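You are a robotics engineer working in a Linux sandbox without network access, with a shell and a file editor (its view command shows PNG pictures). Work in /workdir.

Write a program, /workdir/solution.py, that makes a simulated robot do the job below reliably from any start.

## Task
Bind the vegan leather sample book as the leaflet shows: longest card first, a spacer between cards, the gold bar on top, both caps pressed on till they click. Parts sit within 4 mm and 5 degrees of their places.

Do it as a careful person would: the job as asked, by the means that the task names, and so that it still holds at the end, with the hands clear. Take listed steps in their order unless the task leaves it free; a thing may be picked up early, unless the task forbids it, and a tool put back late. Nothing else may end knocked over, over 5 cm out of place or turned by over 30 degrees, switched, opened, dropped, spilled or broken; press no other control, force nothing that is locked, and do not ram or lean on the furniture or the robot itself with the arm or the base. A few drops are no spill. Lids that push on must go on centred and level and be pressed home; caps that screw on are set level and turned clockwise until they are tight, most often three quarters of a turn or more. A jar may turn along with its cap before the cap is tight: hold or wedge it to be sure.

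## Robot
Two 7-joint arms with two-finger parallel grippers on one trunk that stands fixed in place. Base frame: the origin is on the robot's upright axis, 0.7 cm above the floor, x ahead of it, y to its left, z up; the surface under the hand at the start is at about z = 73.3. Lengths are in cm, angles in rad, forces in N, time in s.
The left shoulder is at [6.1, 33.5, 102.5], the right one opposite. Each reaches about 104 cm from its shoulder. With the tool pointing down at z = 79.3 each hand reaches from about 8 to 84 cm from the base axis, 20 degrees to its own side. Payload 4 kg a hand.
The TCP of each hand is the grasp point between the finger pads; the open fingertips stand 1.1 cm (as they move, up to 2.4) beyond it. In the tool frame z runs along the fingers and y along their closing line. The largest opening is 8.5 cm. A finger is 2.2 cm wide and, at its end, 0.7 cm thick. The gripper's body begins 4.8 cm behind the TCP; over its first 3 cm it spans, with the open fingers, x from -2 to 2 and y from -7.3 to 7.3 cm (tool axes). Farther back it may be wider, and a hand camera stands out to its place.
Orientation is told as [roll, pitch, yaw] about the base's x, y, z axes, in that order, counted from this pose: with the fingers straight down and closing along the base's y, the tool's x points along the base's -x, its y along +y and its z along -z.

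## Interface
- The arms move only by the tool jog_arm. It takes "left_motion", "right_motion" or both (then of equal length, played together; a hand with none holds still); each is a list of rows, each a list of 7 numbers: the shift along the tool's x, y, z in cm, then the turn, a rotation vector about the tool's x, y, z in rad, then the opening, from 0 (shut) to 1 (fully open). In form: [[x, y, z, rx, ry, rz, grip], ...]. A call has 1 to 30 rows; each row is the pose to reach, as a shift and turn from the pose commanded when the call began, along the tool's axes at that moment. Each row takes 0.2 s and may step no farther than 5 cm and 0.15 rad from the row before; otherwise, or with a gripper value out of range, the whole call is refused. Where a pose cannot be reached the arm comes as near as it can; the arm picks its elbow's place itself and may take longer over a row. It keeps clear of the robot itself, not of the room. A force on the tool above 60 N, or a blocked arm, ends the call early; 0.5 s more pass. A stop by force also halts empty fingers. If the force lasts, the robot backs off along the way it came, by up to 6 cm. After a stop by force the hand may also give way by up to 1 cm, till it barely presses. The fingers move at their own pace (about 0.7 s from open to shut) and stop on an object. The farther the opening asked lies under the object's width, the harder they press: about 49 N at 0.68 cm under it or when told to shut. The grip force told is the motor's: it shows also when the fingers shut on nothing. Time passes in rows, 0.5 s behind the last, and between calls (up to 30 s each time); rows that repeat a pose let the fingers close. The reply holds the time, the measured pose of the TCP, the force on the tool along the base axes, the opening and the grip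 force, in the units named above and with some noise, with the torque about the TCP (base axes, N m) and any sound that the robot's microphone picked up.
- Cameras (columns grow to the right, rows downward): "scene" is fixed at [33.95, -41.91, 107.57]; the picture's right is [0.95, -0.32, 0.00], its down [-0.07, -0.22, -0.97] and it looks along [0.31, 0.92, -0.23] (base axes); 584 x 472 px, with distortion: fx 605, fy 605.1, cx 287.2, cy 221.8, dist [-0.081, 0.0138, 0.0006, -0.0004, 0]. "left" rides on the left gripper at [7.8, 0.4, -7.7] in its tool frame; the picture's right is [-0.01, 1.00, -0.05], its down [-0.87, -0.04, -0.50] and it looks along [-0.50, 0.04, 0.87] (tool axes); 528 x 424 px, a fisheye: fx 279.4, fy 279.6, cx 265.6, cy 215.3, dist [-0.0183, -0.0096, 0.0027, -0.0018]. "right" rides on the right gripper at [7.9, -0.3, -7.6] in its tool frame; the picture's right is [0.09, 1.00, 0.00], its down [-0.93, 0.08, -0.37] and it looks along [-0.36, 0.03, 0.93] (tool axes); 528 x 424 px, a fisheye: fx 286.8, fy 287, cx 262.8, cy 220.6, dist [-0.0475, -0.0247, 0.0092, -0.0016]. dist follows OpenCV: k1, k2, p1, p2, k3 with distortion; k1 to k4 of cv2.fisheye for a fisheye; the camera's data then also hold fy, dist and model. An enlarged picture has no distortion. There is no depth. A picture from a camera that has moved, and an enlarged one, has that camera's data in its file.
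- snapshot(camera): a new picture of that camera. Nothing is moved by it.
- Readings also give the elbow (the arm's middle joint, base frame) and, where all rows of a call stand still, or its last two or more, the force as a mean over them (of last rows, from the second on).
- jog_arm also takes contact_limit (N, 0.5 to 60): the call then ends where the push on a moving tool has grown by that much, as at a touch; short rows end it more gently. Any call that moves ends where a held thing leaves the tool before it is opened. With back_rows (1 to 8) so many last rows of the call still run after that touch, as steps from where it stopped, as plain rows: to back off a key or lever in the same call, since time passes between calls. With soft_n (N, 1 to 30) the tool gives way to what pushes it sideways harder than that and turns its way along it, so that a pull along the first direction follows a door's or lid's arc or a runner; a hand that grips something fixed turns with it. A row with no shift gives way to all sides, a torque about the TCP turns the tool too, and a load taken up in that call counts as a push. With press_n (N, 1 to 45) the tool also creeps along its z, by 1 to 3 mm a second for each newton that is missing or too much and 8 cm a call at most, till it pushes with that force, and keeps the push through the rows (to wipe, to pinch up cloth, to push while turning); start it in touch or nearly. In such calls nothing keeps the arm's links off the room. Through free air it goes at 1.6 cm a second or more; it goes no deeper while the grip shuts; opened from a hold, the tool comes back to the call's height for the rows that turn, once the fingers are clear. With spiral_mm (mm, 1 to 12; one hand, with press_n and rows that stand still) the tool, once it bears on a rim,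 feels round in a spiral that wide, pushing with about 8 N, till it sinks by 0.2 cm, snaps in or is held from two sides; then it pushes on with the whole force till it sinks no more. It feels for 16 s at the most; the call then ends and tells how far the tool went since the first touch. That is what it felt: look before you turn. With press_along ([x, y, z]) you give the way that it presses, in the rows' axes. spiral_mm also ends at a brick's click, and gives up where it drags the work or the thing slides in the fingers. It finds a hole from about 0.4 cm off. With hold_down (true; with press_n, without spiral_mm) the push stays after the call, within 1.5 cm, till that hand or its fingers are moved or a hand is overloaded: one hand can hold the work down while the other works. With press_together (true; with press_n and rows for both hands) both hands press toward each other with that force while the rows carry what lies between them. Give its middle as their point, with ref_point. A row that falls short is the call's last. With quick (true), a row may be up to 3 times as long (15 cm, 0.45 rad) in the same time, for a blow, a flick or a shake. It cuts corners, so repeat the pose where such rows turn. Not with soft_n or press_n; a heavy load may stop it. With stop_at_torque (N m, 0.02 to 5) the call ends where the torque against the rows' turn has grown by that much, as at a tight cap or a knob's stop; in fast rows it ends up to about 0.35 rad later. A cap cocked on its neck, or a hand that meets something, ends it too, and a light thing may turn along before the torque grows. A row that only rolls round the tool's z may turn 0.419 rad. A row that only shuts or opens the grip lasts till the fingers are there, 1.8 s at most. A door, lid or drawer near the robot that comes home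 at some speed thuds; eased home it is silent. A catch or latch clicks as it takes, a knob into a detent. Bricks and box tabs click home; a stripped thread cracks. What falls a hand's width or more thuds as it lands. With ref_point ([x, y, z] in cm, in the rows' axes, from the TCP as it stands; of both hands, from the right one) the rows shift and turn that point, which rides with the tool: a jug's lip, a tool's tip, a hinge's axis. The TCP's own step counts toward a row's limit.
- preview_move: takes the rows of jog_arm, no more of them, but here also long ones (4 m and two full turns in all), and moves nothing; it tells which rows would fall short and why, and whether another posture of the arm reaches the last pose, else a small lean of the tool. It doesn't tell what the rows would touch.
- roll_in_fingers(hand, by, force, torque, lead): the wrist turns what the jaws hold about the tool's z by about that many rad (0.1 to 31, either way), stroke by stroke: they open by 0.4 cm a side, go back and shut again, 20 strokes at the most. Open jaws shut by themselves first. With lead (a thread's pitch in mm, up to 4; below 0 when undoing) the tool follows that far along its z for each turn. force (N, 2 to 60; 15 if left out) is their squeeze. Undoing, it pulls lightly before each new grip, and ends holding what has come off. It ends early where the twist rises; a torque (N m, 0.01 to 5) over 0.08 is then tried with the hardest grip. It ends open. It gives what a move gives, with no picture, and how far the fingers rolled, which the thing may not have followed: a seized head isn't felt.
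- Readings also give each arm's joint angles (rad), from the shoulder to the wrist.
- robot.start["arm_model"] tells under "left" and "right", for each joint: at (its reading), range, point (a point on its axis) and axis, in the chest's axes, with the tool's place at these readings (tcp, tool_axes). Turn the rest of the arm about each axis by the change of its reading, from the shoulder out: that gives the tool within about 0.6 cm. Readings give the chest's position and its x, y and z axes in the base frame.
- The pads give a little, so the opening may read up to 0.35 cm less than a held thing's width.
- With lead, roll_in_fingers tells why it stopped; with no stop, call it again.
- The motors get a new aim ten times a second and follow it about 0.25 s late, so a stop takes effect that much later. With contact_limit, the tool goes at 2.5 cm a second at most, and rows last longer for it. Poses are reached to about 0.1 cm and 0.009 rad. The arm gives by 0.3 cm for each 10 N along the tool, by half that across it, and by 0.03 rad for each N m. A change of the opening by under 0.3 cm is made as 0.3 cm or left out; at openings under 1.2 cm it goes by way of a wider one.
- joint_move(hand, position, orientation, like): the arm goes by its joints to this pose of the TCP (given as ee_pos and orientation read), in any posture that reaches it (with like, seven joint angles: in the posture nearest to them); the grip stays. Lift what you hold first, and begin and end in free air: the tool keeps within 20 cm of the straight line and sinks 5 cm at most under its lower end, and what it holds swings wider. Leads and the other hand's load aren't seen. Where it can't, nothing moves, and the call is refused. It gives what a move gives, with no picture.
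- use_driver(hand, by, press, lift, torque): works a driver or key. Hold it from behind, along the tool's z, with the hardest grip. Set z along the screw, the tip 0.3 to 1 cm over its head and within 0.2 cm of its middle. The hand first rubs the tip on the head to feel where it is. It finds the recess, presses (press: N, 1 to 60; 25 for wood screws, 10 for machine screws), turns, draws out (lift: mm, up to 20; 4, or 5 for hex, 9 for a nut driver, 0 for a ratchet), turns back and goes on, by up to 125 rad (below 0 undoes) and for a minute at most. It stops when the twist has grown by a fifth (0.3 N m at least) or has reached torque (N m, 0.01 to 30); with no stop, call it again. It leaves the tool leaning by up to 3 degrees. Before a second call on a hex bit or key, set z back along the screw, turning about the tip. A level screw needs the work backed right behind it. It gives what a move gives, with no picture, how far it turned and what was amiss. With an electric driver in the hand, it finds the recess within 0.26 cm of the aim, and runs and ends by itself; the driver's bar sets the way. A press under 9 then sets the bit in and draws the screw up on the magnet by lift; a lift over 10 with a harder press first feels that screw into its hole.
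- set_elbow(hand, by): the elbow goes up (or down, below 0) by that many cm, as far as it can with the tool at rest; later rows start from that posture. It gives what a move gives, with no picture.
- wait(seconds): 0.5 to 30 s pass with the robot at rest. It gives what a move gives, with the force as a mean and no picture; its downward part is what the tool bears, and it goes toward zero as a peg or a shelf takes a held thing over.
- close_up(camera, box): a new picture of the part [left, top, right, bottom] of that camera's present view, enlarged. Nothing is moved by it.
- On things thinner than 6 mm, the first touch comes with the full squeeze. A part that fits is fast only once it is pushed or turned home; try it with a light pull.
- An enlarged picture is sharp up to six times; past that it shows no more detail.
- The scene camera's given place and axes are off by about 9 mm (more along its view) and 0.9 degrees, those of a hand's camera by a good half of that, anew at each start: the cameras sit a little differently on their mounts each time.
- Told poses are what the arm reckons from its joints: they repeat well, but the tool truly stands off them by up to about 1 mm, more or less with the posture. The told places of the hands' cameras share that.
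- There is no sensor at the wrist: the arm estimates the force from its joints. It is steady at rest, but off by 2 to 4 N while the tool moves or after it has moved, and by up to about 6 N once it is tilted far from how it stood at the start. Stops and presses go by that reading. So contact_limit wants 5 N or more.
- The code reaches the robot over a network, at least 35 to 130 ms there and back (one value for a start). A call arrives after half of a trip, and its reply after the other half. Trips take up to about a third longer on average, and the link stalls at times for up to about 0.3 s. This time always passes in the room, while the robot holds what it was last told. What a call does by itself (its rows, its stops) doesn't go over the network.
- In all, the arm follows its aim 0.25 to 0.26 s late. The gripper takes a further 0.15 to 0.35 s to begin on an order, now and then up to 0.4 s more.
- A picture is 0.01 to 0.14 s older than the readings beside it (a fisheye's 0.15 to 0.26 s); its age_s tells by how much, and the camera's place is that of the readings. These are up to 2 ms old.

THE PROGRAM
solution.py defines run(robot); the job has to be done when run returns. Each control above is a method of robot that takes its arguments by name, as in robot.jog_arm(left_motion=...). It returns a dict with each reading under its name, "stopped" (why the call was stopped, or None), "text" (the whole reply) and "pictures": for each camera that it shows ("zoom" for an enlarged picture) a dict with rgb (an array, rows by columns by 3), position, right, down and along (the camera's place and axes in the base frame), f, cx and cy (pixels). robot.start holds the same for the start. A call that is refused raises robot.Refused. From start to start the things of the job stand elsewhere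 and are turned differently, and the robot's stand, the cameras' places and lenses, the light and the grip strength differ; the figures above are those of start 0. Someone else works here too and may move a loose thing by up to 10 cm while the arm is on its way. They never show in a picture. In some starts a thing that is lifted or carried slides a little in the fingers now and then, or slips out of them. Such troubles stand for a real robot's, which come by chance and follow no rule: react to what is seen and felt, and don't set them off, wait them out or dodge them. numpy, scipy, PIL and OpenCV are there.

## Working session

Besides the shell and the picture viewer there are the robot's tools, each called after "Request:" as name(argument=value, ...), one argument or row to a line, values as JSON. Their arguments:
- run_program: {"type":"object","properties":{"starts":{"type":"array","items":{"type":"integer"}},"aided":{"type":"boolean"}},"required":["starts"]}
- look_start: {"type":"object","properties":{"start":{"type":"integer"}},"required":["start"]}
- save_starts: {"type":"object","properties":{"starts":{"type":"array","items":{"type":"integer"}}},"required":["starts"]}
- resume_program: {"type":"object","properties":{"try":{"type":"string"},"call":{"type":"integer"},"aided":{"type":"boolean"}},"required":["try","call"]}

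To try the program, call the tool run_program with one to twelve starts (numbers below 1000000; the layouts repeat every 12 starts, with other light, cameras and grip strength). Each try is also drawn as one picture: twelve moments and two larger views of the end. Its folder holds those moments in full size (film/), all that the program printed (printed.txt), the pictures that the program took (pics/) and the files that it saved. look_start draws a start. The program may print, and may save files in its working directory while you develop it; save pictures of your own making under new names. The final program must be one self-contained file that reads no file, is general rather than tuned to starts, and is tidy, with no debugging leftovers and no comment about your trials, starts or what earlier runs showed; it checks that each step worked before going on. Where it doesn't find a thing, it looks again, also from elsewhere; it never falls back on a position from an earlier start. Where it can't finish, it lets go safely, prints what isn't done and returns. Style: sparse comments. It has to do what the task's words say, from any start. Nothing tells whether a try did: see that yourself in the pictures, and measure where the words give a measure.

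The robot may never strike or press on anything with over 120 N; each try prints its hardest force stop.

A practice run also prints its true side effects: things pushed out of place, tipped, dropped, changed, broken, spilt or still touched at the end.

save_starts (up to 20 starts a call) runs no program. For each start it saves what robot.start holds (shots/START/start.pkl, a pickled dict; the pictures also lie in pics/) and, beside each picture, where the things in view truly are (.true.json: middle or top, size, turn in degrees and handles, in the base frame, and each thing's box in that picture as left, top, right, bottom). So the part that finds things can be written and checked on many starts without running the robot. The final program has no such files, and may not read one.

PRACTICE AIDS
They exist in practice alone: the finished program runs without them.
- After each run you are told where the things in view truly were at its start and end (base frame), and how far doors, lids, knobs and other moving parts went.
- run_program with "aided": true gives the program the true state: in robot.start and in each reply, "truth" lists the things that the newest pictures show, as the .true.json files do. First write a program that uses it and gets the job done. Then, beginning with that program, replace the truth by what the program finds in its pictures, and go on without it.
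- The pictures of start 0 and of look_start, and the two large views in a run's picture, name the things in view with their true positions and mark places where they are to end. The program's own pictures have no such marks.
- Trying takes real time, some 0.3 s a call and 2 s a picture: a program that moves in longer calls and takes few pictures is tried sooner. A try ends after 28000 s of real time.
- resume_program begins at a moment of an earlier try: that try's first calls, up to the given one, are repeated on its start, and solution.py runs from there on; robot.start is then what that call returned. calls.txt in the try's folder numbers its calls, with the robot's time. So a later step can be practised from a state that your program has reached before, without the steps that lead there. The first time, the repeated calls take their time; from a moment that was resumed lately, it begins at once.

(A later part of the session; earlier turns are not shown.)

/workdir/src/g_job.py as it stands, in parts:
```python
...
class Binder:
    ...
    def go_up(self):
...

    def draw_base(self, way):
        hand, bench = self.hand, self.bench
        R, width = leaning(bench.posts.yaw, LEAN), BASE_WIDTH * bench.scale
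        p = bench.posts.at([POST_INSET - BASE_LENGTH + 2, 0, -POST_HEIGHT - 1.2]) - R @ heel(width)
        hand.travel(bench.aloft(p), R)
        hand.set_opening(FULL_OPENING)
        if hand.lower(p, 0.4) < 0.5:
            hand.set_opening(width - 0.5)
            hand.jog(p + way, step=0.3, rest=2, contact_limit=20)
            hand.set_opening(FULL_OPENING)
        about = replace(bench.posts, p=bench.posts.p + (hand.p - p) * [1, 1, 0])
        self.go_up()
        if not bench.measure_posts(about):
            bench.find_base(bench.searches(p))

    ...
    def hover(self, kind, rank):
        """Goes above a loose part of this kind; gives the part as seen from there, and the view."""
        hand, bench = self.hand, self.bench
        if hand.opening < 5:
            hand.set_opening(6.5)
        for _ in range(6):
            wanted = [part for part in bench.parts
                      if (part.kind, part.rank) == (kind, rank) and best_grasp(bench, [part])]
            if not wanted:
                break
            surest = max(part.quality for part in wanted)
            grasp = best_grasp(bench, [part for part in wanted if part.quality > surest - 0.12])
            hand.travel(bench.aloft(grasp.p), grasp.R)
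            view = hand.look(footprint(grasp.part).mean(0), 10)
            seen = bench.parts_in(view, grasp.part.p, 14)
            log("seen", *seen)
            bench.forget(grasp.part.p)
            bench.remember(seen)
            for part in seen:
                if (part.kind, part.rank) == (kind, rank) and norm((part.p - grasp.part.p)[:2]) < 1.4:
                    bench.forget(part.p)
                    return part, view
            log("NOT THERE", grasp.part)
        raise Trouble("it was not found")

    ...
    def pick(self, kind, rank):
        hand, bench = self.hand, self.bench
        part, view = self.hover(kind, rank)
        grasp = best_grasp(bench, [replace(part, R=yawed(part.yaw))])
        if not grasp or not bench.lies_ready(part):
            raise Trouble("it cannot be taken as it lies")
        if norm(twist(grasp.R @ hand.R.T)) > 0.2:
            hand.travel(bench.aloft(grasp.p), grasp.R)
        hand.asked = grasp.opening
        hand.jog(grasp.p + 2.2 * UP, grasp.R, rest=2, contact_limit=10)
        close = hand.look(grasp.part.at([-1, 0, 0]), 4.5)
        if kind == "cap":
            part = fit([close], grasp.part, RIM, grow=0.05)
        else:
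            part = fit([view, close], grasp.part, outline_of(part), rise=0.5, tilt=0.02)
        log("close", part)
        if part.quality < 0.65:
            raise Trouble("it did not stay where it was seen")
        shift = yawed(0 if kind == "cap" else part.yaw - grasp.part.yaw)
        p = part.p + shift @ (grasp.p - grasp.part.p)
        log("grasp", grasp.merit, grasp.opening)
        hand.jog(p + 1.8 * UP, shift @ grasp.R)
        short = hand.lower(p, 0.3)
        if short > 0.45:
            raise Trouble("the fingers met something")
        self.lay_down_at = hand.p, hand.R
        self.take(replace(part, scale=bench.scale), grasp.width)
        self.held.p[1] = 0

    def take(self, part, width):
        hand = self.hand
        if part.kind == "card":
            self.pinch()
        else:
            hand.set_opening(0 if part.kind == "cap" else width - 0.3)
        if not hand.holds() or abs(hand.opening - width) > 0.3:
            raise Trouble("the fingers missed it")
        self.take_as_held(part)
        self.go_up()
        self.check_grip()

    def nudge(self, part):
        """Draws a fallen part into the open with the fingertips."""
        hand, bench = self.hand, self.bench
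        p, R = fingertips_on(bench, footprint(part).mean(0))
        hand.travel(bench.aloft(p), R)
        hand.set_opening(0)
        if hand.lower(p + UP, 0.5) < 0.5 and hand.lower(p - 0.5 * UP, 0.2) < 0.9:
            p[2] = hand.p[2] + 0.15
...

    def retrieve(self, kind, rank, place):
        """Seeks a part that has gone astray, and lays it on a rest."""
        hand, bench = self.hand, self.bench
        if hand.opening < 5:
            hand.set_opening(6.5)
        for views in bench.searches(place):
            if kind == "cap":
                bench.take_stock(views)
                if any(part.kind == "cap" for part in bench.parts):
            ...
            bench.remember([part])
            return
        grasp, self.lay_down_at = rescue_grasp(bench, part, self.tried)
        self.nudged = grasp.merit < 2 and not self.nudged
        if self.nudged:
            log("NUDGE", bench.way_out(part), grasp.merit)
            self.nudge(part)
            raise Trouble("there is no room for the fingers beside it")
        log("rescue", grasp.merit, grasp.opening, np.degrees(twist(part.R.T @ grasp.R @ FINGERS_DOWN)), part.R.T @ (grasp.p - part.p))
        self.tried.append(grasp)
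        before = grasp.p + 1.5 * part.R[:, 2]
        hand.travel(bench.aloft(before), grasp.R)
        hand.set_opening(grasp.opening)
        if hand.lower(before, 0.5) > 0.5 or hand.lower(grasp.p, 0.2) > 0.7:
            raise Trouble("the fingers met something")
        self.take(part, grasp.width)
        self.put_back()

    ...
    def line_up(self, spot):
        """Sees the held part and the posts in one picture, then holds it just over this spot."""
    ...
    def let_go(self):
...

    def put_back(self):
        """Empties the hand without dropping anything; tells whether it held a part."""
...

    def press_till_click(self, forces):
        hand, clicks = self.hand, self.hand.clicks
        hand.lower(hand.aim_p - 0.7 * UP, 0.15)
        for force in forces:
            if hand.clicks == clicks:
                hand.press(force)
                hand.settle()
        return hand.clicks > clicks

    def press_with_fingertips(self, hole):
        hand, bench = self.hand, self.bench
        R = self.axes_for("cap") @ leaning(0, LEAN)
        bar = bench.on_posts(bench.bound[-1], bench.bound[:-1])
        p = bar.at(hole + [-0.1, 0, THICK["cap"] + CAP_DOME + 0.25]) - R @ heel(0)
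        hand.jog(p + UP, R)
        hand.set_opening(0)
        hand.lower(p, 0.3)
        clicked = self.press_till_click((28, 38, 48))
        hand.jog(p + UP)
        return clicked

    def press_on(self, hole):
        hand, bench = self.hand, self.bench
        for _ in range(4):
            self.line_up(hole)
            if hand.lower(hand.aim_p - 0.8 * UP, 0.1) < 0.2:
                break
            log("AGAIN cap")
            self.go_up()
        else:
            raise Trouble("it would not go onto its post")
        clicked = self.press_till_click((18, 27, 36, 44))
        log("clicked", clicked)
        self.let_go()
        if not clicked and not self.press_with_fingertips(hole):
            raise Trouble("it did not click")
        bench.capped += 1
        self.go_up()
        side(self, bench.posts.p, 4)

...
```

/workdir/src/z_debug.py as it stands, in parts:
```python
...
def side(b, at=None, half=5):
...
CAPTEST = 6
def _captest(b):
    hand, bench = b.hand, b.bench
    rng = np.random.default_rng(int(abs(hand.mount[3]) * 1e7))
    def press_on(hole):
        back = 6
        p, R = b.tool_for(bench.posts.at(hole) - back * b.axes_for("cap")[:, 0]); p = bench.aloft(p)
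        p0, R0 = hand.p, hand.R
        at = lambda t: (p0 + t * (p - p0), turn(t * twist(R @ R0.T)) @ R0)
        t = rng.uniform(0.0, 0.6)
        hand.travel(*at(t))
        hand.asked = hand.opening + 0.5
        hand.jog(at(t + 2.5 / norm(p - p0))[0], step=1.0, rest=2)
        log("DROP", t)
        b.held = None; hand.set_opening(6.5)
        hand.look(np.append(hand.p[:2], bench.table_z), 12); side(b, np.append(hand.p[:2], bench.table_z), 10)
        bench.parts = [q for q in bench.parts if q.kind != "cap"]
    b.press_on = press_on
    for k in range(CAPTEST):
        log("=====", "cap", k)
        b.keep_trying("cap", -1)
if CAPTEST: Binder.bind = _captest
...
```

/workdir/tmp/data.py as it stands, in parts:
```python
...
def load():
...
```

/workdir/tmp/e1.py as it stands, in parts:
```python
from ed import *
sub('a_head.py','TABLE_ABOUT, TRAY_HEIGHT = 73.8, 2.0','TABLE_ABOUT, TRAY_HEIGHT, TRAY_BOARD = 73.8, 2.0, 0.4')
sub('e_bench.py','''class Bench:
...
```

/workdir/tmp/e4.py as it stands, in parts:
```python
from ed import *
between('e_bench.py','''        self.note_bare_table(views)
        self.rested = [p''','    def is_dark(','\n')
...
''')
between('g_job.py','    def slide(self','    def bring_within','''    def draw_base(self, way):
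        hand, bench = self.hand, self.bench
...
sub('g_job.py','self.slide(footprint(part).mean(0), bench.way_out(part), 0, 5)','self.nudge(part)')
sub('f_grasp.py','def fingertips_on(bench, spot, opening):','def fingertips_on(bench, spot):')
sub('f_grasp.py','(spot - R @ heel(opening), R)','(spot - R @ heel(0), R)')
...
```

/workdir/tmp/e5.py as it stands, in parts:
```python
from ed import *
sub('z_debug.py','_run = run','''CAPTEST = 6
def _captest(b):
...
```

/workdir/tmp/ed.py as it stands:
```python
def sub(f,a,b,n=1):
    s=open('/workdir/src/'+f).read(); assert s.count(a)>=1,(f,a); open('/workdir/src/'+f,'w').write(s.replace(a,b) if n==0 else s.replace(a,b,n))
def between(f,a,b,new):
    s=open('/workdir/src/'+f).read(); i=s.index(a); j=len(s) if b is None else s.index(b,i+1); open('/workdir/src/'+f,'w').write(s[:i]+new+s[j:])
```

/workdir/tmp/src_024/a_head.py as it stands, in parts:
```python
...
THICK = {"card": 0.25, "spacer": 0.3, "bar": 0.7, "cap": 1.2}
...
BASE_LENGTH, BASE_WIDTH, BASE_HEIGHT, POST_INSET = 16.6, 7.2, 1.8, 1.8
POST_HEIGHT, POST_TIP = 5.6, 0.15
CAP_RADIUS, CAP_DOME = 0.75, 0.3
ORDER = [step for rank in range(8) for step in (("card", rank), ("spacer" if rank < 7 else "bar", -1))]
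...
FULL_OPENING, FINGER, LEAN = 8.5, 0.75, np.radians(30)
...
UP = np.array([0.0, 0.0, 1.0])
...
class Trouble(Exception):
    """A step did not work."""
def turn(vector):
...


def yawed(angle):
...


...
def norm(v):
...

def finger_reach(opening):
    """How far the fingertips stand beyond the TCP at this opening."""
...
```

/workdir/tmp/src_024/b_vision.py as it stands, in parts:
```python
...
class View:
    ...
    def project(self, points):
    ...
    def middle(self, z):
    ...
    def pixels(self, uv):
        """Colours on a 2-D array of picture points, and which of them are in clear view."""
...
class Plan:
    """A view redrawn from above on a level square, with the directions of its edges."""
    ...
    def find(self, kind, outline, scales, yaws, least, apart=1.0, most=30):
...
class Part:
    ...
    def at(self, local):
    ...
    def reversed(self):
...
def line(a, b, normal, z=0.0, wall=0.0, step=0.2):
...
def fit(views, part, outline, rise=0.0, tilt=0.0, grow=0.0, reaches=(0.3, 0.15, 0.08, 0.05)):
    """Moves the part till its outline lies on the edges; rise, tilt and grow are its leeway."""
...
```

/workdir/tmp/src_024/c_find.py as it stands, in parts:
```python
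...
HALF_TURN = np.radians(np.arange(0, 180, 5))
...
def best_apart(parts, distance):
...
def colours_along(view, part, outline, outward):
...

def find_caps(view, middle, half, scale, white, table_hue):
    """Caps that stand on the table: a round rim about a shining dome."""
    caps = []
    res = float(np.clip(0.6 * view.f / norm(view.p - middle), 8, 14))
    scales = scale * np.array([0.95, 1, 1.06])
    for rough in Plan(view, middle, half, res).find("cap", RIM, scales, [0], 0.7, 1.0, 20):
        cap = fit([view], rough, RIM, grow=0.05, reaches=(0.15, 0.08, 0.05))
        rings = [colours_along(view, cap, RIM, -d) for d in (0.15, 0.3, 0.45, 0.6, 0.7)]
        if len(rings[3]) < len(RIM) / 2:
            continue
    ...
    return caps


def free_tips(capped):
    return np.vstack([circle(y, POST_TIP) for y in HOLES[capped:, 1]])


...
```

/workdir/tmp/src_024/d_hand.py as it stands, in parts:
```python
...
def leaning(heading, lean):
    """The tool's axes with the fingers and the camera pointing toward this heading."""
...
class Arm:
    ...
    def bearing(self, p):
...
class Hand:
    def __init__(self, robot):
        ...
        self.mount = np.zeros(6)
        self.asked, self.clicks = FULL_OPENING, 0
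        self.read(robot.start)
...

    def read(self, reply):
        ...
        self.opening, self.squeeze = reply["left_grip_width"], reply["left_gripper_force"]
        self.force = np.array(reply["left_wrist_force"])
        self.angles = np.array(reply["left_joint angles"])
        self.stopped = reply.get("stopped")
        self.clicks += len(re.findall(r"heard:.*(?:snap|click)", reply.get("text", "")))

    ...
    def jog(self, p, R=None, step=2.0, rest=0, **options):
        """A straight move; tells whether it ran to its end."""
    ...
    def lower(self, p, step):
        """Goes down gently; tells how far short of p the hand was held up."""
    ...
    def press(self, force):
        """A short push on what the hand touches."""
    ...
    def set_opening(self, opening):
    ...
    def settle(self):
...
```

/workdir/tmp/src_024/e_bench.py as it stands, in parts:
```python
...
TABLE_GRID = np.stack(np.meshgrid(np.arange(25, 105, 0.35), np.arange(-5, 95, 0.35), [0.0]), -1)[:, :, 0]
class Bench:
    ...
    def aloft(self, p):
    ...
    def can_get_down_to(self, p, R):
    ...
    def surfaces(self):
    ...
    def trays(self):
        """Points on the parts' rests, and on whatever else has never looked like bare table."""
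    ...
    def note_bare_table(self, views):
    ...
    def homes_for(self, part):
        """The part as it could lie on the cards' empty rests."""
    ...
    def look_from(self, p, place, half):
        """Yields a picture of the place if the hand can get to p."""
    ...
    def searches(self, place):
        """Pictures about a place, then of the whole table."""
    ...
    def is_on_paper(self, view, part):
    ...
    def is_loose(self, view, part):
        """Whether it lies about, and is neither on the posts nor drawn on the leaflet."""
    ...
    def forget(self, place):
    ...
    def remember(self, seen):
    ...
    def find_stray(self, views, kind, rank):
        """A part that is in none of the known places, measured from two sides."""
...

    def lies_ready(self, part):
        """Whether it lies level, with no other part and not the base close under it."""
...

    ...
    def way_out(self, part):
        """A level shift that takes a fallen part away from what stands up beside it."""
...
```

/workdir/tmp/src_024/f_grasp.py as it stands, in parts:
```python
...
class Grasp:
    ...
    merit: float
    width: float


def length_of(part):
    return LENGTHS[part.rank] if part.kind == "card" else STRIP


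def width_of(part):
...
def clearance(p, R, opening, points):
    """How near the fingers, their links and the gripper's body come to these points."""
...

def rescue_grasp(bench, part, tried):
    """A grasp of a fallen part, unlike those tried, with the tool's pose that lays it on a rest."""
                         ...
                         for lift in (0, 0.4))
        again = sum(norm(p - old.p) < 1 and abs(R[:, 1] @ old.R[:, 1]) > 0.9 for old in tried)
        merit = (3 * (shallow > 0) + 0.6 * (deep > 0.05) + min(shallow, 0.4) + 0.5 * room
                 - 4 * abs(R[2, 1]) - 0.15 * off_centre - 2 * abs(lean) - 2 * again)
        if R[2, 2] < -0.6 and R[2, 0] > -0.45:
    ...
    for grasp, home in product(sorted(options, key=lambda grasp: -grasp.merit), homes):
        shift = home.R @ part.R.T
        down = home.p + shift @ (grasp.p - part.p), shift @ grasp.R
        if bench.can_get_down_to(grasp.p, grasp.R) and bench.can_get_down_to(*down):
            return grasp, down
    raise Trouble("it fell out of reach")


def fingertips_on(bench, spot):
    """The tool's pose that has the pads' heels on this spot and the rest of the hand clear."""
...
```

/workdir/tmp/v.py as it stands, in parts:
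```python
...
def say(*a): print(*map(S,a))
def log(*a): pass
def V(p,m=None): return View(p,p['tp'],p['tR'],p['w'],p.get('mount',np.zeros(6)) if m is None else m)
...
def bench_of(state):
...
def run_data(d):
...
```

View /workdir/tmp/a.png

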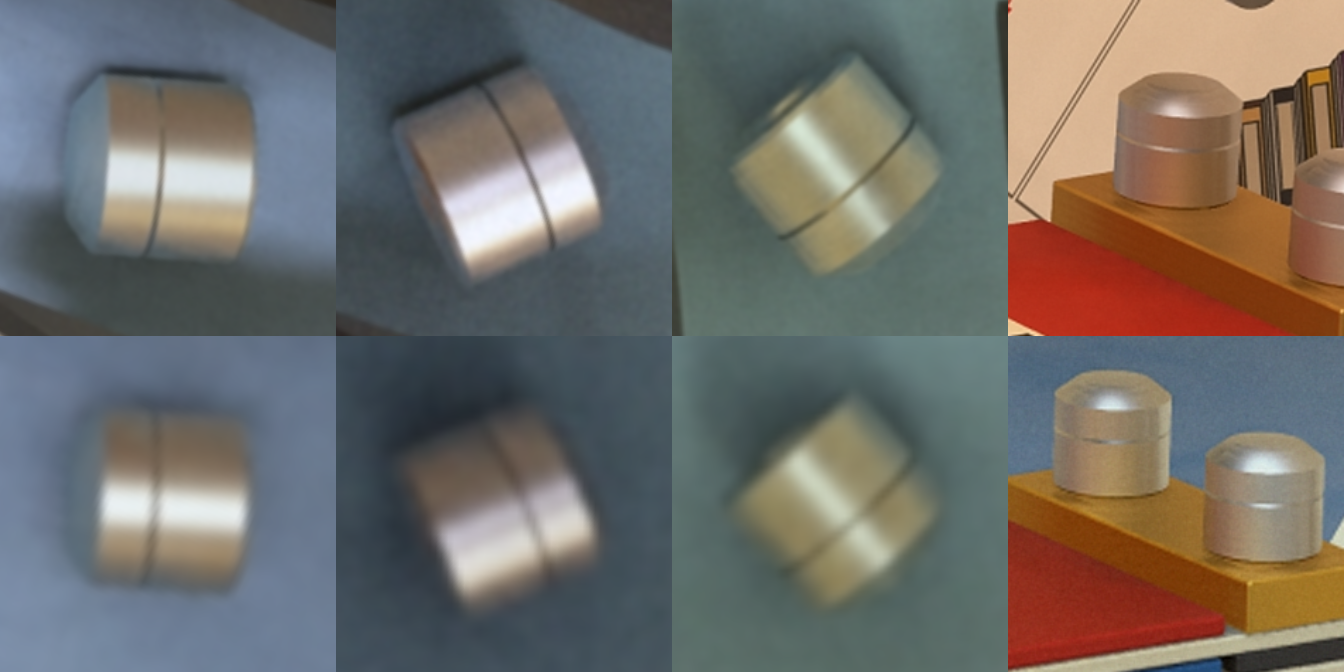

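```bash
cd /workdir/tmp && cat > e6.py <<'E'
from ed import *
sub('a_head.py','CAP_RADIUS, CAP_DOME = 0.75, 0.3','CAP_RADIUS, CAP_DOME, CAP_GROOVE = 0.75, 0.3, 0.15')
sub('c_find.py','def find_caps(view, middle, half, scale, white, table_hue):','def find_caps(view, middle, half, scale, white, table_hue, least=0.7):')
sub('c_find.py','scales, [0], 0.7, 1.0, 20):','scales, [0], least, 1.0, 40):')
sub('c_find.py','def free_tips(capped):','''def band(x):
    """The upper side of a line round a cap that lies with its dome toward x."""
    a = np.linspace(-1.1, 1.1, 12)
    return np.column_stack([0 * a + x, CAP_RADIUS * np.sin(a), CAP_RADIUS * np.cos(a), a ** 0, 0 * a, 0 * a])


def find_toppled(view, middle, half, scale):
    """Caps that lie on their sides: a shining barrel with a groove nearer to its dome."""
    end = THICK["cap"] / 2
    sides = [line((-end, y), (end, y), (0, np.sign(y)), step=0.15) for y in (-CAP_RADIUS, CAP_RADIUS)]
    outline = np.vstack([band(end), band(end) * [-1, 1, 1, -1, 1, 1], *sides])
    caps = []
    for cap in Plan(view, middle, half, 10).find("toppled cap", outline, [scale], HALF_TURN[::2], 0.45, 1.0, 25):
        cap = fit([view], cap, outline, reaches=(0.3, 0.2, 0.12, 0.08))
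        for way in (cap, cap.reversed()):
            shades = [colours_along(view, way, band(CAP_GROOVE), d).mean(1) for d in np.arange(-0.6, 0.31, 0.03)]
            if min(map(len, shades)) < 12:
                continue
            across = np.median(shades, axis=0)
            along = np.median(shades / (across + 1), axis=1)
            groove, streaks = 1 - along[17:24].min(), np.ptp(np.delete(along, range(14, 27)))
            log("barrel", way, groove, streaks, across.max(), across.min())
            if cap.quality > 0.6 and groove > max(0.06, streaks) and across.max() > 1.25 * across.min():
                caps.append(way)
    return caps


def free_tips(capped):''')
E
python3 e6.py; cat > t13.py <<'E'
from v import *
import v as M,re,sys
for run,c0,c1 in (('026_start105',99,999),('026_start106',66,999),('026_start107',89,999),('026_start108',89,999),('023_start86',1000,1030)):
    d='/workdir/runs/'+run
    shots,states=run_data(d); t=open(d+'/printed.txt').read(); b,_=bench_of(states[max(states)])
    print(run,b.white.mean())
    for c,k in re.findall(r'#(\d+) pic left (\d+)',t):
        if not c0<=int(c)<=c1: continue
        v=V(shots[int(k)]); z=b.table_z+0.75*b.scale; out=[]
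        M.log=lambda *a: out.append(a[1:])
        t0=time.time(); caps=find_toppled(v,v.middle(z),20,b.scale)
        out=[o for o in out if o[0] in caps or o[1]>0.6*max(o[2],0.06) and o[0].quality>0.55]
        print(' ',c,' '.join('%s(%.1f %.1f y%.0f q%.2f g%.2f s%.2f %d/%d)'%('*' if o[0] in caps else '',*o[0].p[:2],np.degrees(o[0].yaw),o[0].quality,*o[1:]) for o in out if not b.is_on_paper(v,o[0]))[:330])
E
python3 t13.py
```

```text
026_start105 217.56836
  99 
  104 (59.0 67.7 y0 q0.60 g0.04 s0.06 204/185)
  107 (76.1 70.8 y-94 q0.93 g0.18 s0.23 186/179) (76.6 66.7 y176 q0.85 g0.12 s0.17 192/174)
  112 *(81.5 40.9 y86 q0.97 g0.13 s0.03 226/97) (85.7 41.9 y92 q0.60 g0.46 s0.58 131/116)
  115 *(81.5 40.9 y84 q0.75 g0.24 s0.02 224/90)
026_start106 207.87605
  66 
  71 (87.4 40.9 y-86 q0.80 g0.40 s0.50 129/125) (87.3 42.2 y-84 q0.82 g0.46 s0.55 122/121) (87.2 43.5 y-82 q0.78 g0.44 s0.56 115/112)
  74 (64.9 29.1 y5 q0.95 g0.12 s0.14 191/181)
  79 
  82 
  91 (64.1 50.0 y29 q0.60 g0.22 s0.21 90/62)
  97 (59.3 75.3 y158 q0.62 g0.27 s0.30 112/29) (86.9 43.5 y90 q0.78 g0.46 s0.56 117/112) (77.7 74.1 y10 q0.62 g0.06 s0.07 185/96) (87.0 42.1 y88 q0.82 g0.48 s0.60 124/119)
  100 (76.4 35.8 y-3 q0.68 g0.05 s0.06 212/117) (78.1 68.9 y177 q0.75 g0.15 s0.22 188/165)
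  105 
026_start107 181.96492
  89 
  94 (52.5 64.5 y-4 q0.57 g0.09 s0.13 183/161) (65.3 40.9 y-107 q0.80 g0.06 s0.05 179/88) (70.0 62.5 y176 q0.85 g0.08 s0.13 176/158) (49.0 44.7 y-79 q0.72 g0.10 s0.15 59/45)
  97 (54.6 54.8 y-93 q0.78 g0.09 s0.14 57/44) *(62.2 33.8 y-76 q0.62 g0.07 s0.05 106/54)
  102 
  106 
026_start108 194.32744
  89 
  94 (56.5 31.9 y85 q0.68 g0.11 s0.15 69/63) (66.0 66.3 y165 q0.65 g0.11 s0.18 85/39) (58.8 30.1 y-96 q0.65 g0.06 s0.10 187/124) (66.4 37.6 y74 q0.72 g0.09 s0.10 52/48)
  97 (94.4 28.5 y58 q0.75 g0.44 s0.58 102/94)
  100 *(88.0 45.5 y-137 q0.95 g0.15 s0.02 184/77)
  103 *(87.9 45.6 y-138 q0.78 g0.32 s0.01 183/108)
023_start86 236.66609
  1012 (69.2 53.2 y157 q0.70 g0.15 s0.24 232/143)
  1015 *(77.0 41.9 y-54 q0.68 g0.23 s0.02 241/60)
  1022 *(73.4 51.1 y162 q0.90 g0.09 s0.06 223/132) (76.6 42.0 y40 q0.62 g0.39 s0.61 215/107)
  1025 (72.6 48.8 y163 q0.78 g0.12 s0.16 209/160)
  1030 (67.9 50.0 y161 q0.72 g0.15 s0.15 222/145) (72.6 50.8 y-19 q0.70 g0.38 s0.54 217/78)
```

```bash
cd /workdir/tmp && cat > t14.py <<'E'
from v import *
import v as M,re,sys
for run,cs in (('026_start106',(66,91,97,100,105)),('026_start107',(94,97,102,106)),('026_start108',(94,97)),('026_start105',(104,107)),('023_start86',(1012,1022,1025))):
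    d='/workdir/runs/'+run
    shots,states=run_data(d); t=open(d+'/printed.txt').read(); b,_=bench_of(states[max(states)])
    for c,k in re.findall(r'#(\d+) pic left (\d+)',t):
        if int(c) not in cs: continue
        v=V(shots[int(k)]); z=b.table_z+0.75*b.scale; out=[]
        g=[x for x in find_caps(v,v.middle(z),22,b.scale,b.white,b.table_hue,0.45) if b.is_loose(v,x)]
        print(run[-3:],c,' '.join('(%.1f %.1f q%.2f)'%(*x.p[:2],x.quality) for x in best_apart(g,1.5)[:5]))
        if int(c) in (105,102,106,66):
            M.log=lambda *a: say('    ',*a[1:]) if norm(a[1].p-best_apart(g,1)[0].p)<1 else 0
            if g: find_toppled(v,best_apart(g,1)[0].p,3,b.scale)
E
python3 t14.py
```

```text
106 66 (66.2 61.7 q0.94) (63.0 49.2 q0.69) (53.3 47.2 q0.37)
     <toppled cap [66.07 61.63 75.37] yaw 44.4 tilt -0.0 0.0 s1.044 q0.40> 0.09909189 0.22081381 214.83301 125.148506
     <toppled cap [66.07 61.63 75.37] yaw -135.6 tilt 0.0 -0.0 s1.044 q0.40> -0.011678457 0.20959073 214.83301 125.148506
106 91 (62.9 49.0 q0.72)
106 97 (62.9 49.2 q0.79) (76.0 41.1 q0.41) (78.3 69.5 q0.37)
106 100 (63.2 48.9 q0.67) (78.2 73.6 q0.40) (76.7 35.9 q0.38)
106 105 (63.1 49.1 q0.69)
     <toppled cap [63.3  49.12 75.37] yaw 119.3 tilt -0.0 -0.0 s1.044 q0.57> -0.31217766 0.4509235 150.74489 80.04417
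     <toppled cap [63.3  49.12 75.37] yaw -60.7 tilt 0.0 0.0 s1.044 q0.57> 0.22146451 0.8494616 150.74489 80.04417
107 94 (67.1 59.3 q0.81) (65.3 40.8 q0.80) (71.5 76.4 q0.43)
107 97 (67.2 59.0 q0.76) (65.3 40.4 q0.70) (70.2 61.6 q0.41)
107 102 (67.2 58.9 q0.75)
     <toppled cap [67.37 58.85 75.26] yaw 23.4 tilt 0.0 0.0 s0.931 q0.68> 0.18162966 1.095944 117.61227 70.51965
     <toppled cap [67.37 58.85 75.26] yaw -156.6 tilt -0.0 -0.0 s0.931 q0.68> -0.18365526 1.095944 117.61227 70.51965
107 106 (67.2 58.9 q0.71)
     <toppled cap [67.29 59.06 75.26] yaw 20.0 tilt 0.0 0.0 s0.931 q0.45> 0.20397985 0.972357 146.98402 85.921814
     <toppled cap [67.29 59.06 75.26] yaw -160.0 tilt -0.0 -0.0 s0.931 q0.45> -0.21424079 0.972357 146.98402 85.921814
108 94 (88.1 45.9 q0.78) (88.8 31.1 q0.71) (63.1 28.9 q0.44) (81.6 62.4 q0.40) (67.9 67.8 q0.39)
108 97 (88.2 45.6 q0.77) (89.0 30.9 q0.52) (76.7 48.5 q0.42) (55.4 56.7 q0.38) (78.3 18.8 q0.37)
105 104 (81.7 40.8 q0.71)
105 107 (66.5 37.3 q0.68) (81.7 40.5 q0.66) (76.1 66.8 q0.36)
t86 1012 (76.8 41.7 q0.79)
t86 1022 (76.9 41.9 q0.77) (65.0 55.3 q0.43)
t86 1025 (76.9 41.6 q0.73)
```

```bash
cd /workdir/tmp && cat > e7.py <<'E'
from ed import *
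between('c_find.py','def band(x):','def free_tips(capped):','''def as_toppled(view, cap):
    """The cap on its side with its dome toward x, or None: its barrel is even lengthwise but for a groove."""
    xs, around = [CAP_GROOVE, -0.7, 0.7, -0.5, -0.35, -0.2, -0.05, 0.35, 0.5], np.linspace(-0.8, 0.8, 16)
    barrel = np.array([[(x, CAP_RADIUS * np.sin(a), CAP_RADIUS * np.cos(a)) for a in around] for x in xs])
    best = replace(cap, quality=-1)
    for R, shift in product(map(yawed, np.radians(np.arange(0, 360, 3))), np.arange(-0.39, 0.4, 0.03)):
        way = replace(cap, p=cap.p + shift * R[:, 0], R=R)
        shades = np.log(view.pixels(view.project(way.at(barrel)))[0] + 10)
        shades -= shades[3:].mean(0)
        groove, ends, uneven = -np.median(shades[0]), abs(shades[1:3]).mean((1, 2)), abs(shades[3:]).mean()
        way.quality = min(groove, *ends) / (uneven + 0.01)
        best = max(best, way, key=lambda part: part.quality)
    log("barrel", best)
    return best if best.quality > 1.5 else None


''')
E
python3 e7.py; cat > t14.py <<'E'
from v import *
import v as M,re,sys
for run,cs in (('026_start106',(66,79,82,91,105)),('026_start107',(80,102,106)),('026_start108',(80,94,100,103)),('026_start105',(112,115)),('023_start86',(987,1012,1015,1022,1025))):
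    d='/workdir/runs/'+run
    shots,states=run_data(d); t=open(d+'/printed.txt').read(); b,_=bench_of(states[max(states)])
    for c,k in re.findall(r'#(\d+) pic left (\d+)',t):
        if int(c) not in cs: continue
        v=V(shots[int(k)]); z=b.table_z+0.75*b.scale; out=[]
        g=[x for x in find_caps(v,v.middle(z),22,b.scale,b.white,b.table_hue,0.45) if b.is_loose(v,x)]
        M.log=lambda *a: out.append(a[1])
        g=best_apart(g,1.5)[:3]
        for x in g: as_toppled(v,x)
        print(run[-3:],c,' '.join('(%.1f %.1f q%.2f: y%.0f %.2f)'%(*x.p[:2],x.quality,np.degrees(o.yaw),o.quality) for x,o in zip(g,out)))
E
python3 t14.py
```

```text
106 66 (66.2 61.7 q0.94: y84 1.05) (63.0 49.2 q0.69: y33 3.58) (53.3 47.2 q0.37: y-171 1.15)
106 79 (66.2 61.4 q0.95: y-54 0.79) (62.9 48.8 q0.45: y36 2.04)
106 82 (66.2 61.4 q0.95: y-21 0.99)
106 91 (62.9 49.0 q0.72: y36 3.07)
106 105 (63.1 49.1 q0.69: y33 5.37)
107 80 
107 102 (67.2 58.9 q0.75: y-69 5.67)
107 106 (67.2 58.9 q0.71: y-66 14.68)
108 80 (75.7 44.2 q0.91: y144 0.73)
108 94 (88.1 45.9 q0.78: y90 0.94) (88.8 31.1 q0.71: y-15 1.18) (63.1 28.9 q0.44: y51 1.18)
108 100 (87.9 45.6 q0.73: y-138 6.00)
108 103 (87.8 45.5 q0.67: y-141 8.02)
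105 112 (81.7 40.9 q0.69: y87 7.27)
105 115 (81.5 41.0 q0.61: y84 11.50)
t86 987 (72.2 57.0 q0.94: y99 1.10)
t86 1012 (76.8 41.7 q0.79: y-54 6.32)
t86 1015 (76.8 41.7 q0.73: y-54 12.23)
t86 1022 (76.9 41.9 q0.77: y78 1.27) (65.0 55.3 q0.43: y78 1.41)
t86 1025 (76.9 41.6 q0.73: y-54 1.89)
```

```bash
cd /workdir/tmp && cat > e8.py <<'E'
from ed import *
sub('c_find.py','best = replace(cap, quality=-1)','best = cap = replace(cap, kind="toppled cap", quality=-1)')
sub('c_find.py','best.quality > 1.5','best.quality > 2.5')
sub('e_bench.py','    def lies_ready(self','''    def find_stray_cap(self, views):
        """A loose cap, standing or toppled, as seen from straight above."""
        def roundish(view, middle, half):
            caps = find_caps(view, middle, half, self.scale, self.white, self.table_hue, 0.45)
            return best_apart([cap for cap in caps if self.is_loose(view, cap)], 1.5)

        z = self.table_z + CAP_RADIUS * self.scale
        self.note_bare_table(views)
        for guess in best_apart([cap for view in views for cap in roundish(view, view.middle(z), 22)], 1.5)[:3]:
            above = self.aloft(guess.p) + yawed(self.hand.arm.bearing(guess.p)) @ [-3, 0, 0]
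            for view in self.look_from(above, guess.p, 6):
                for cap in roundish(view, guess.p, 3)[:1]:
                    cap = as_toppled(view, cap) or cap
                    if cap.quality > 0.75:
                        return cap
        return None

    def open_spots(self):
        """Places on the bare table near the trays, the roomiest first."""
        spots = TABLE_GRID[::6, ::6].reshape(-1, 3) + self.table_z * UP
        room = cKDTree(np.vstack([self.surfaces(), self.trays()])[:, :2]).query(spots[:, :2])[0]
        off = np.linalg.norm(spots - self.posts.at([-BASE_LENGTH, 0, 0]), axis=1)
        return spots[np.argsort(0.08 * off - np.minimum(room, 4))[:25]]

    def lies_ready(self''')
sub('f_grasp.py','''        again = sum(norm(p - old.p) < 1 and abs(R[:, 1] @ old.R[:, 1]) > 0.9 for old in tried)
''','')
sub('f_grasp.py','2 * again)','2 * repeats(p, R, tried))')
sub('f_grasp.py','def rescue_grasp(','''def repeats(p, R, tried):
    return sum(norm(p - old.p) < 1 and abs(R[:, 1] @ old.R[:, 1]) > 0.9 for old in tried)


def rescue_grasp(''')
sub('f_grasp.py','''        shift = home.R @ part.R.T
        down = home.p + shift @ (grasp.p - part.p), shift @ grasp.R
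        if bench.can_get_down_to(grasp.p, grasp.R) and bench.can_get_down_to(*down):
            return grasp, down
''','''        if bench.can_get_down_to(grasp.p, grasp.R) and bench.can_get_down_to(*grasp.with_part_at(home)):
            return grasp, grasp.with_part_at(home)
''')
sub('f_grasp.py','''    width: float

''','''    width: float

    def with_part_at(self, part):
        shift = part.R @ self.part.R.T
        return part.p + shift @ (self.p - self.part.p), shift @ self.R

''')
sub('f_grasp.py','def fingertips_on(','''def righting_grasp(bench, cap, tried):
    """A grasp of a toppled cap, with the tool's pose that stands it up or else lays it ready for that.

    To stand it up, the hand takes it leaning far over the dome and then swings the other way.
    """
    def hold(heading, lean, offset, room):
        R = cap.R @ leaning(heading, lean)
        depth = (width / 2 - 0.1 - abs(np.sin(lean)) * (0.95 - abs(offset))) / np.cos(lean)
        p = cap.p - R @ [offset, 0, finger_reach(width) - depth]
        free = clearance(p, R, width + room, around)
        merit = 3 * (free > 0.05) + min(free, 0.5) + 0.5 * room + 0.5 * abs(np.cos(heading)) + (lean == 1)
        return Grasp(cap, p, R, width + room, merit - 2 * repeats(p, R, tried), width)

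    def is_open(p, R):
        return clearance(p, R, width + 1, bench.around(p)) > 0.4 and bench.can_get_down_to(p, R)

    width, around = 2 * CAP_RADIUS * cap.scale, bench.around(cap.p)
    steep = hold(np.pi, 1, -0.5, 0.9)
    others = [hold(heading, lean, offset, room) for heading in np.radians([0, 90, 180, 270]) for room in (0.4, 0.9)
              for lean, offset in ((0, 0), (0, -0.5), (0, 0.5), (LEAN, -0.5), (-0.4, 0.5))]
    for grasp in sorted([steep, *others], key=lambda grasp: -grasp.merit):
        if not bench.can_get_down_to(grasp.p, grasp.R):
            continue
        for spot, a in product(bench.open_spots(), (0, -0.8, 0.8, -1.6, 1.6)):
            lying = replace(cap, p=spot + width / 2 * UP, R=yawed(bench.hand.arm.bearing(spot) + np.pi + a))
            standing = replace(cap, p=lying.p + 0.3 * UP, R=lying.R @ turn([0, -1.45, 0]))
            poses = [steep.with_part_at(standing)]
            if grasp is not steep:
                poses += [steep.with_part_at(lying), grasp.with_part_at(lying)]
            if all(is_open(*pose) for pose in poses):
                return grasp, poses[-1]
    raise Trouble("it rolled out of reach")


def fingertips_on(''')
between('g_job.py','    def retrieve(self','        log("rescue"','''    def seek(self, kind, rank, place):
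        bench = self.bench
        self.clear_view()
        for views in bench.searches(place):
            part = bench.find_stray_cap(views) if kind == "cap" else bench.find_stray(views, kind, rank)
            if part:
                return part
        raise Trouble("it was not found")

    def needs_rescue(self, part):
        bench = self.bench
        if "cap" in part.kind:
            return part.kind != "cap"
        on_rest = bench.lies_ready(part) and abs(part.p[2] - bench.tray_z) < 0.8
        tried_here = any(norm(part.p - old.p) < 1 for old in self.strays)
        return bench.homes_for(part) and (tried_here or not on_rest)

    def retrieve(self, kind, rank, place):
        """Seeks a part that has gone astray, and sets it down where it can be taken properly."""
        hand, bench = self.hand, self.bench
        part = self.seek(kind, rank, place)
        log("STRAY", part); side(self, part.p, 9)
        if not self.needs_rescue(part):
            self.strays.append(part)
            bench.remember([part])
            return
        if kind == "cap":
            bench.forget(part.p)
            grasp, self.lay_down_at = righting_grasp(bench, part, self.tried)
        else:
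            grasp, self.lay_down_at = rescue_grasp(bench, part, self.tried)
            self.nudged = grasp.merit < 2 and not self.nudged
            if self.nudged:
                log("NUDGE", bench.way_out(part), grasp.merit)
                self.nudge(part)
                raise Trouble("there is no room for the fingers beside it")
''')
sub('g_job.py','self.take(part, grasp.width)\n        self.put_back()','self.take(replace(part, kind=kind), grasp.width)\n        self.put_back()')
sub('g_job.py','''        if hand.opening < 5:
            hand.set_opening(6.5)
''','''        self.clear_view()
''')
sub('g_job.py','    def draw_base(self','''    def clear_view(self):
        if self.hand.opening < 5:
            self.hand.set_opening(6.5)

    def draw_base(self''')
between('g_job.py','    def press_till_click(','    def press_with_fingertips(','''    def press_till_click(self, forces):
        for force in forces:
            if not self.hand.clicked:
                self.hand.press(force)
                self.hand.settle()

''')
between('g_job.py','        hand.lower(p, 0.3)\n        clicked =','        bench.capped += 1','''        hand.lower(p, 0.3)
        hand.lower(p - 0.7 * UP, 0.15)
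        self.press_till_click((28, 38, 48))
        hand.jog(p + UP)

    def press_on(self, hole):
        hand, bench = self.hand, self.bench
        for _ in range(5):
            self.line_up(hole)
            hand.clicked = False
            entered = hand.lower(hand.aim_p - 0.8 * UP, 0.1) < 0.2
            seated = entered and hand.lower(hand.aim_p - 0.7 * UP, 0.15) > 0.12
            if seated or hand.clicked:
                break
            log("AGAIN cap", entered)
            self.go_up()
        else:
            raise Trouble("it would not go onto its post")
        self.press_till_click((18, 27, 36, 44))
        log("clicked", hand.clicked)
        self.let_go()
        if not hand.clicked:
            self.press_with_fingertips(hole)
        if not hand.clicked:
            raise Trouble("it did not click")
''')
sub('d_hand.py','self.asked, self.clicks = FULL_OPENING, 0','self.asked, self.clicked = FULL_OPENING, False')
sub('d_hand.py','self.clicks += len(re.findall(r"heard:.*(?:snap|click)", reply.get("text", "")))','self.clicked |= bool(re.search(r"heard:.*(snap|click)", reply.get("text", "")))')
sub('d_hand.py','''        self.force = np.array(reply["left_wrist_force"])
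''','')
sub('z_debug.py','''    for k in range(CAPTEST):
        log("=====", "cap", k)
''','''    for k in range(CAPTEST):
        log("=====", "cap", k); b.tried = []
''')
E
python3 e8.py; cd ..; ./build.sh; cd tmp; cat > t15.py <<'E'
from v import *
import types,re
for run,cs in (('026_start106',(97,100,105)),('026_start107',(94,97,102)),('026_start108',(94,97,100)),('026_start105',(104,107,112)),('023_start86',(1022,1025,1012))):
    d='/workdir/runs/'+run
    shots,states=run_data(d); t=open(d+'/printed.txt').read(); b,_=bench_of(states[max(states)])
    b.hand=Hand(types.SimpleNamespace(start=pickle.loads(pickle.load(open(d+'/start.pkl','rb')))))
    K=dict(re.findall(r'#(\d+) pic left (\d+)',t)); views=[V(shots[int(K[str(c)])]) for c in cs]
    b.look_from=lambda *a:views[2:]
    t0=time.time(); p=b.find_stray_cap(views[:2]); t1=time.time(); b.forget(p.p)
    try:
        g,down=righting_grasp(b,p,[]); say(run,p,g.merit,g.opening,p.R.T@g.R[:,2],down[0],down[1][:,2],t1-t0,time.time()-t1)
    except Trouble as e: say(run,p,e,time.time()-t1)
E
python3 t15.py
```

```text
026_start106 <toppled cap [63.16 49.18 75.37] yaw 33.0 tilt 0.0 0.0 s1.044 q5.63> 3.861 2.466 [ 0.  0. -1.] [58.121 47.358 77.13 ] [ 0.  0. -1.] 0.520 0.561
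026_start107 <toppled cap [67.17 58.99 75.26] yaw -66.0 tilt 0.0 0.0 s0.931 q5.86> 4.400 2.296 [ 0.  0. -1.] [60.903 55.443 77.113] [ 0.  0. -1.] 0.481 0.496
026_start108 <toppled cap [87.9  45.59 74.05] yaw -138.0 tilt 0.0 0.0 s0.985 q5.55> 5.031 2.378 [-0.841  0.    -0.54 ] [68.96  27.302 75.903] [ 0.047  0.432 -0.9  ] 0.476 0.288
026_start105 <toppled cap [81.73 40.91 74.57] yaw 87.0 tilt 0.0 0.0 s0.959 q7.16> 3.950 2.339 [-0.    -0.389 -0.921] [56.316 40.957 76.571] [ 0.235  0.31  -0.921] 0.506 0.447
023_start86 <toppled cap [76.83 41.84 74.33] yaw -54.0 tilt 0.0 0.0 s1.036 q4.61> 0.950 2.454 [ 0.  0. -1.] [62.8   41.2   76.101] [ 0.  0. -1.] 0.473 0.649
```

```bash
cd /workdir && ls && wc -l src/*.py && cat src/z_debug.py && cat build.sh && cat release.py
```

```text
__pycache__
build.sh
lib0.py
pics
release.py
runs
shots
solution.py
src
start0
tmp
   59 src/a_head.py
  219 src/b_vision.py
  238 src/c_find.py
  164 src/d_hand.py
  315 src/e_bench.py
  180 src/f_grasp.py
  427 src/g_job.py
  106 src/z_debug.py
 1708 total


# ---- DEV ONLY
import pickle, traceback
np.set_printoptions(suppress=True, precision=3, linewidth=200)
LAST = 1
SHOTS = []
def _s(a):
    if isinstance(a, Part):
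        t = np.degrees(twist(yawed(-a.yaw) @ a.R))
        return "<%s%s %s yaw %.1f tilt %.1f %.1f s%.3f q%.2f>" % (a.kind, a.rank if a.rank >= 0 else "", a.p.round(2), np.degrees(a.yaw), t[0], t[1], a.scale, a.quality)
    return "%.3f" % a if isinstance(a, float) else str(a)
def log(*a): print(*map(_s, a))
def side(b, at=None, half=5):
    c = b.robot.start["pictures"]["scene"]
    q = ((b.hand.p if at is None else at) - c["position"]) @ np.column_stack([c[k] for k in ("right", "down", "along")])
    u = np.array([c["cx"], c["cy"]]) + c["f"] * q[:2] / q[2]; h = c["f"] * half / q[2]
    H, W = c["rgb"].shape[:2]
    box = np.clip([*(u - h), *(u + h)], 0, [W, H, W, H]).astype(int)
    if min(box[2:] - box[:2]) > 12: b.robot.close_up(camera="scene", box=box.tolist())
class Spy:
    def __init__(s, r): s.r, s.n, s.start, s.Refused = r, 0, r.start, r.Refused
    def __getattr__(s, name):
        def call(**k):
            s.n += 1
            try: r = getattr(s.r, name)(**k)
            except s.Refused as e:
                print("  #%d %s REFUSED %s" % (s.n, name, e)); raise
            if name != "close_up":
                odd = [l for l in r["text"].splitlines() if not l.startswith(("left_", "right_", "chest", "clock", "left joints", "right joints"))]
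                print("  #%d %s" % (s.n, name), r["left_ee_pos"], "F", r["left_wrist_force"], "w", r["left_grip_width"], r["left_gripper_force"], "q", np.round(r["left_joint angles"], 1).tolist(), *odd)
            else: print("  #%d pic %s %d" % (s.n, k["camera"], len(SHOTS)), *__import__("re").findall(r"\d+_zoom", r["text"])[:1])
            return r
        return call
_View = View.__init__
def _init(self, picture, p, R, w, mount):
    _View(self, picture, p, R, w, mount)
    SHOTS.append(dict(picture, tp=p, tR=R, w=w, mount=mount))
View.__init__ = _init
STATES = {}
_keep = Binder.keep_trying
def _keep2(b, *a):
    STATES[b.robot.n] = pickle.dumps(dict(step=a, mount=b.hand.mount, asked=b.hand.asked, aim=(b.hand.aim_p, b.hand.aim_R), card=b.card_opening,
        bench={k: ([vars(p) for p in v] if isinstance(v, list) else vars(v) if isinstance(v, Part) else v) for k, v in vars(b.bench).items() if k != "hand"}))
    return (_keep if len(a) == 2 else _retr)(b, *a)
_retr = Binder.retrieve
Binder.retrieve = _keep2
def forced(b, way):
    if FORCE and not hasattr(b, "was_forced") and (int(abs(b.hand.mount[3]) * 1e7) % 4 == 0):
        b.was_forced = True
        return 2.5
    return way
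FORCE = False
DROPS = 0
_line_up = Binder.line_up
def _line_up2(b, spot):
    hand, bench = b.hand, b.bench
    if not hasattr(b, "rng"):
        b.rng = np.random.default_rng(int(abs(hand.mount[3]) * 1e7)); b.first = b.rng.integers(0, 12); b.done = set()
    n = len(bench.bound)
    if n >= b.first and n not in b.done and (b.done.add(n) or b.rng.random() < DROPS * (2 if b.held.kind == "cap" else 1)):
        f = b.rng.uniform(0.05, 1.3)
        back = max(((hand.lens_p - b.held.p) @ b.held.R)[0] + 3.5, 3.0) * (1 if f < 1.15 else b.rng.random())
        p, R = b.tool_for(bench.posts.at(spot) - back * b.axes_for(b.held.kind)[:, 0]); p = bench.aloft(p)
        p0, R0 = hand.p, hand.R
        at = lambda t: (p0 + t * (p - p0), turn(t * twist(R @ R0.T)) @ R0)
        t = min(f, 1)
        if hand.reaches(*at(t)):
            hand.travel(*at(t))
            asked = hand.asked; hand.asked = hand.opening + 0.5
            hand.jog(at(min(1, t + 5 / norm(p - p0)))[0], step=2.0, rest=2)
            hand.set_opening(asked)
            log("DROP", f)
            b.check_grip()
    return _line_up(b, spot)
Binder.line_up = _line_up2
Binder.keep_trying = _keep2
CAPTEST = 6
def _captest(b):
    hand, bench = b.hand, b.bench
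    rng = np.random.default_rng(int(abs(hand.mount[3]) * 1e7))
    def press_on(hole):
        back = 6
        p, R = b.tool_for(bench.posts.at(hole) - back * b.axes_for("cap")[:, 0]); p = bench.aloft(p)
        p0, R0 = hand.p, hand.R
        at = lambda t: (p0 + t * (p - p0), turn(t * twist(R @ R0.T)) @ R0)
        t = rng.uniform(0.0, 0.6)
        hand.travel(*at(t))
        hand.asked = hand.opening + 0.5
        hand.jog(at(t + 2.5 / norm(p - p0))[0], step=1.0, rest=2)
        log("DROP", t)
        b.held = None; hand.set_opening(6.5)
        hand.look(np.append(hand.p[:2], bench.table_z), 12); side(b, np.append(hand.p[:2], bench.table_z), 10)
        bench.parts = [q for q in bench.parts if q.kind != "cap"]
    b.press_on = press_on
    for k in range(CAPTEST):
        log("=====", "cap", k); b.tried = []
        b.keep_trying("cap", -1)
if CAPTEST: Binder.bind = _captest
_run = run
def run(robot):
    try: _run(Spy(robot))
    except Exception: print(traceback.format_exc())
    STATES[-1] = pickle.dumps({k: v for k, v in robot.start.items() if k != "truth"})
    pickle.dump(STATES.pop(-1), open("start.pkl", "wb"))
    pickle.dump(SHOTS, open("ex.pkl", "wb")); pickle.dump(STATES, open("states.pkl", "wb")); print("cpu", __import__("time").process_time()); print(" " * 3000)
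#!/bin/bash
cd /workdir; cat src/[a-z]_*.py > solution.py; python3 -m py_compile solution.py
import glob,re,ast,builtins
out=[]
for f in sorted(glob.glob('src/[a-y]_*.py')):
    for l in open(f):
        s=l.strip()
        if re.match(r'(for \w+ in [\w.]+: )?(log|side)\(',s) or s.endswith('# DEV'): continue
        out.append(l)
src=''.join(out); open('solution.py','w').write(src)
tree=ast.parse(src)
defined={n.name for n in ast.walk(tree) if isinstance(n,(ast.FunctionDef,ast.ClassDef))}
stores={n.id for n in ast.walk(tree) if isinstance(n,ast.Name) and isinstance(n.ctx,ast.Store)}|{a.arg for a in ast.walk(tree) if isinstance(a,ast.arg)}|{(a.asname or a.name) for n in ast.walk(tree) if isinstance(n,(ast.Import,ast.ImportFrom)) for a in n.names}|{h.name for h in ast.walk(tree) if isinstance(h,ast.ExceptHandler)}
loads={n.id for n in ast.walk(tree) if isinstance(n,ast.Name) and isinstance(n.ctx,ast.Load)}
attrs={n.attr for n in ast.walk(tree) if isinstance(n,ast.Attribute) and isinstance(n.ctx,ast.Load)}
sattrs={n.attr for n in ast.walk(tree) if isinstance(n,ast.Attribute) and isinstance(n.ctx,ast.Store)}
print('undefined',loads-defined-stores-set(dir(builtins)))
print('unused',(defined|stores)-loads-attrs-{None,'_','__init__','run'}, sattrs-attrs)
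print('lines',len(out),'longest',max(map(len,out)),'prints',src.count('print('))
```

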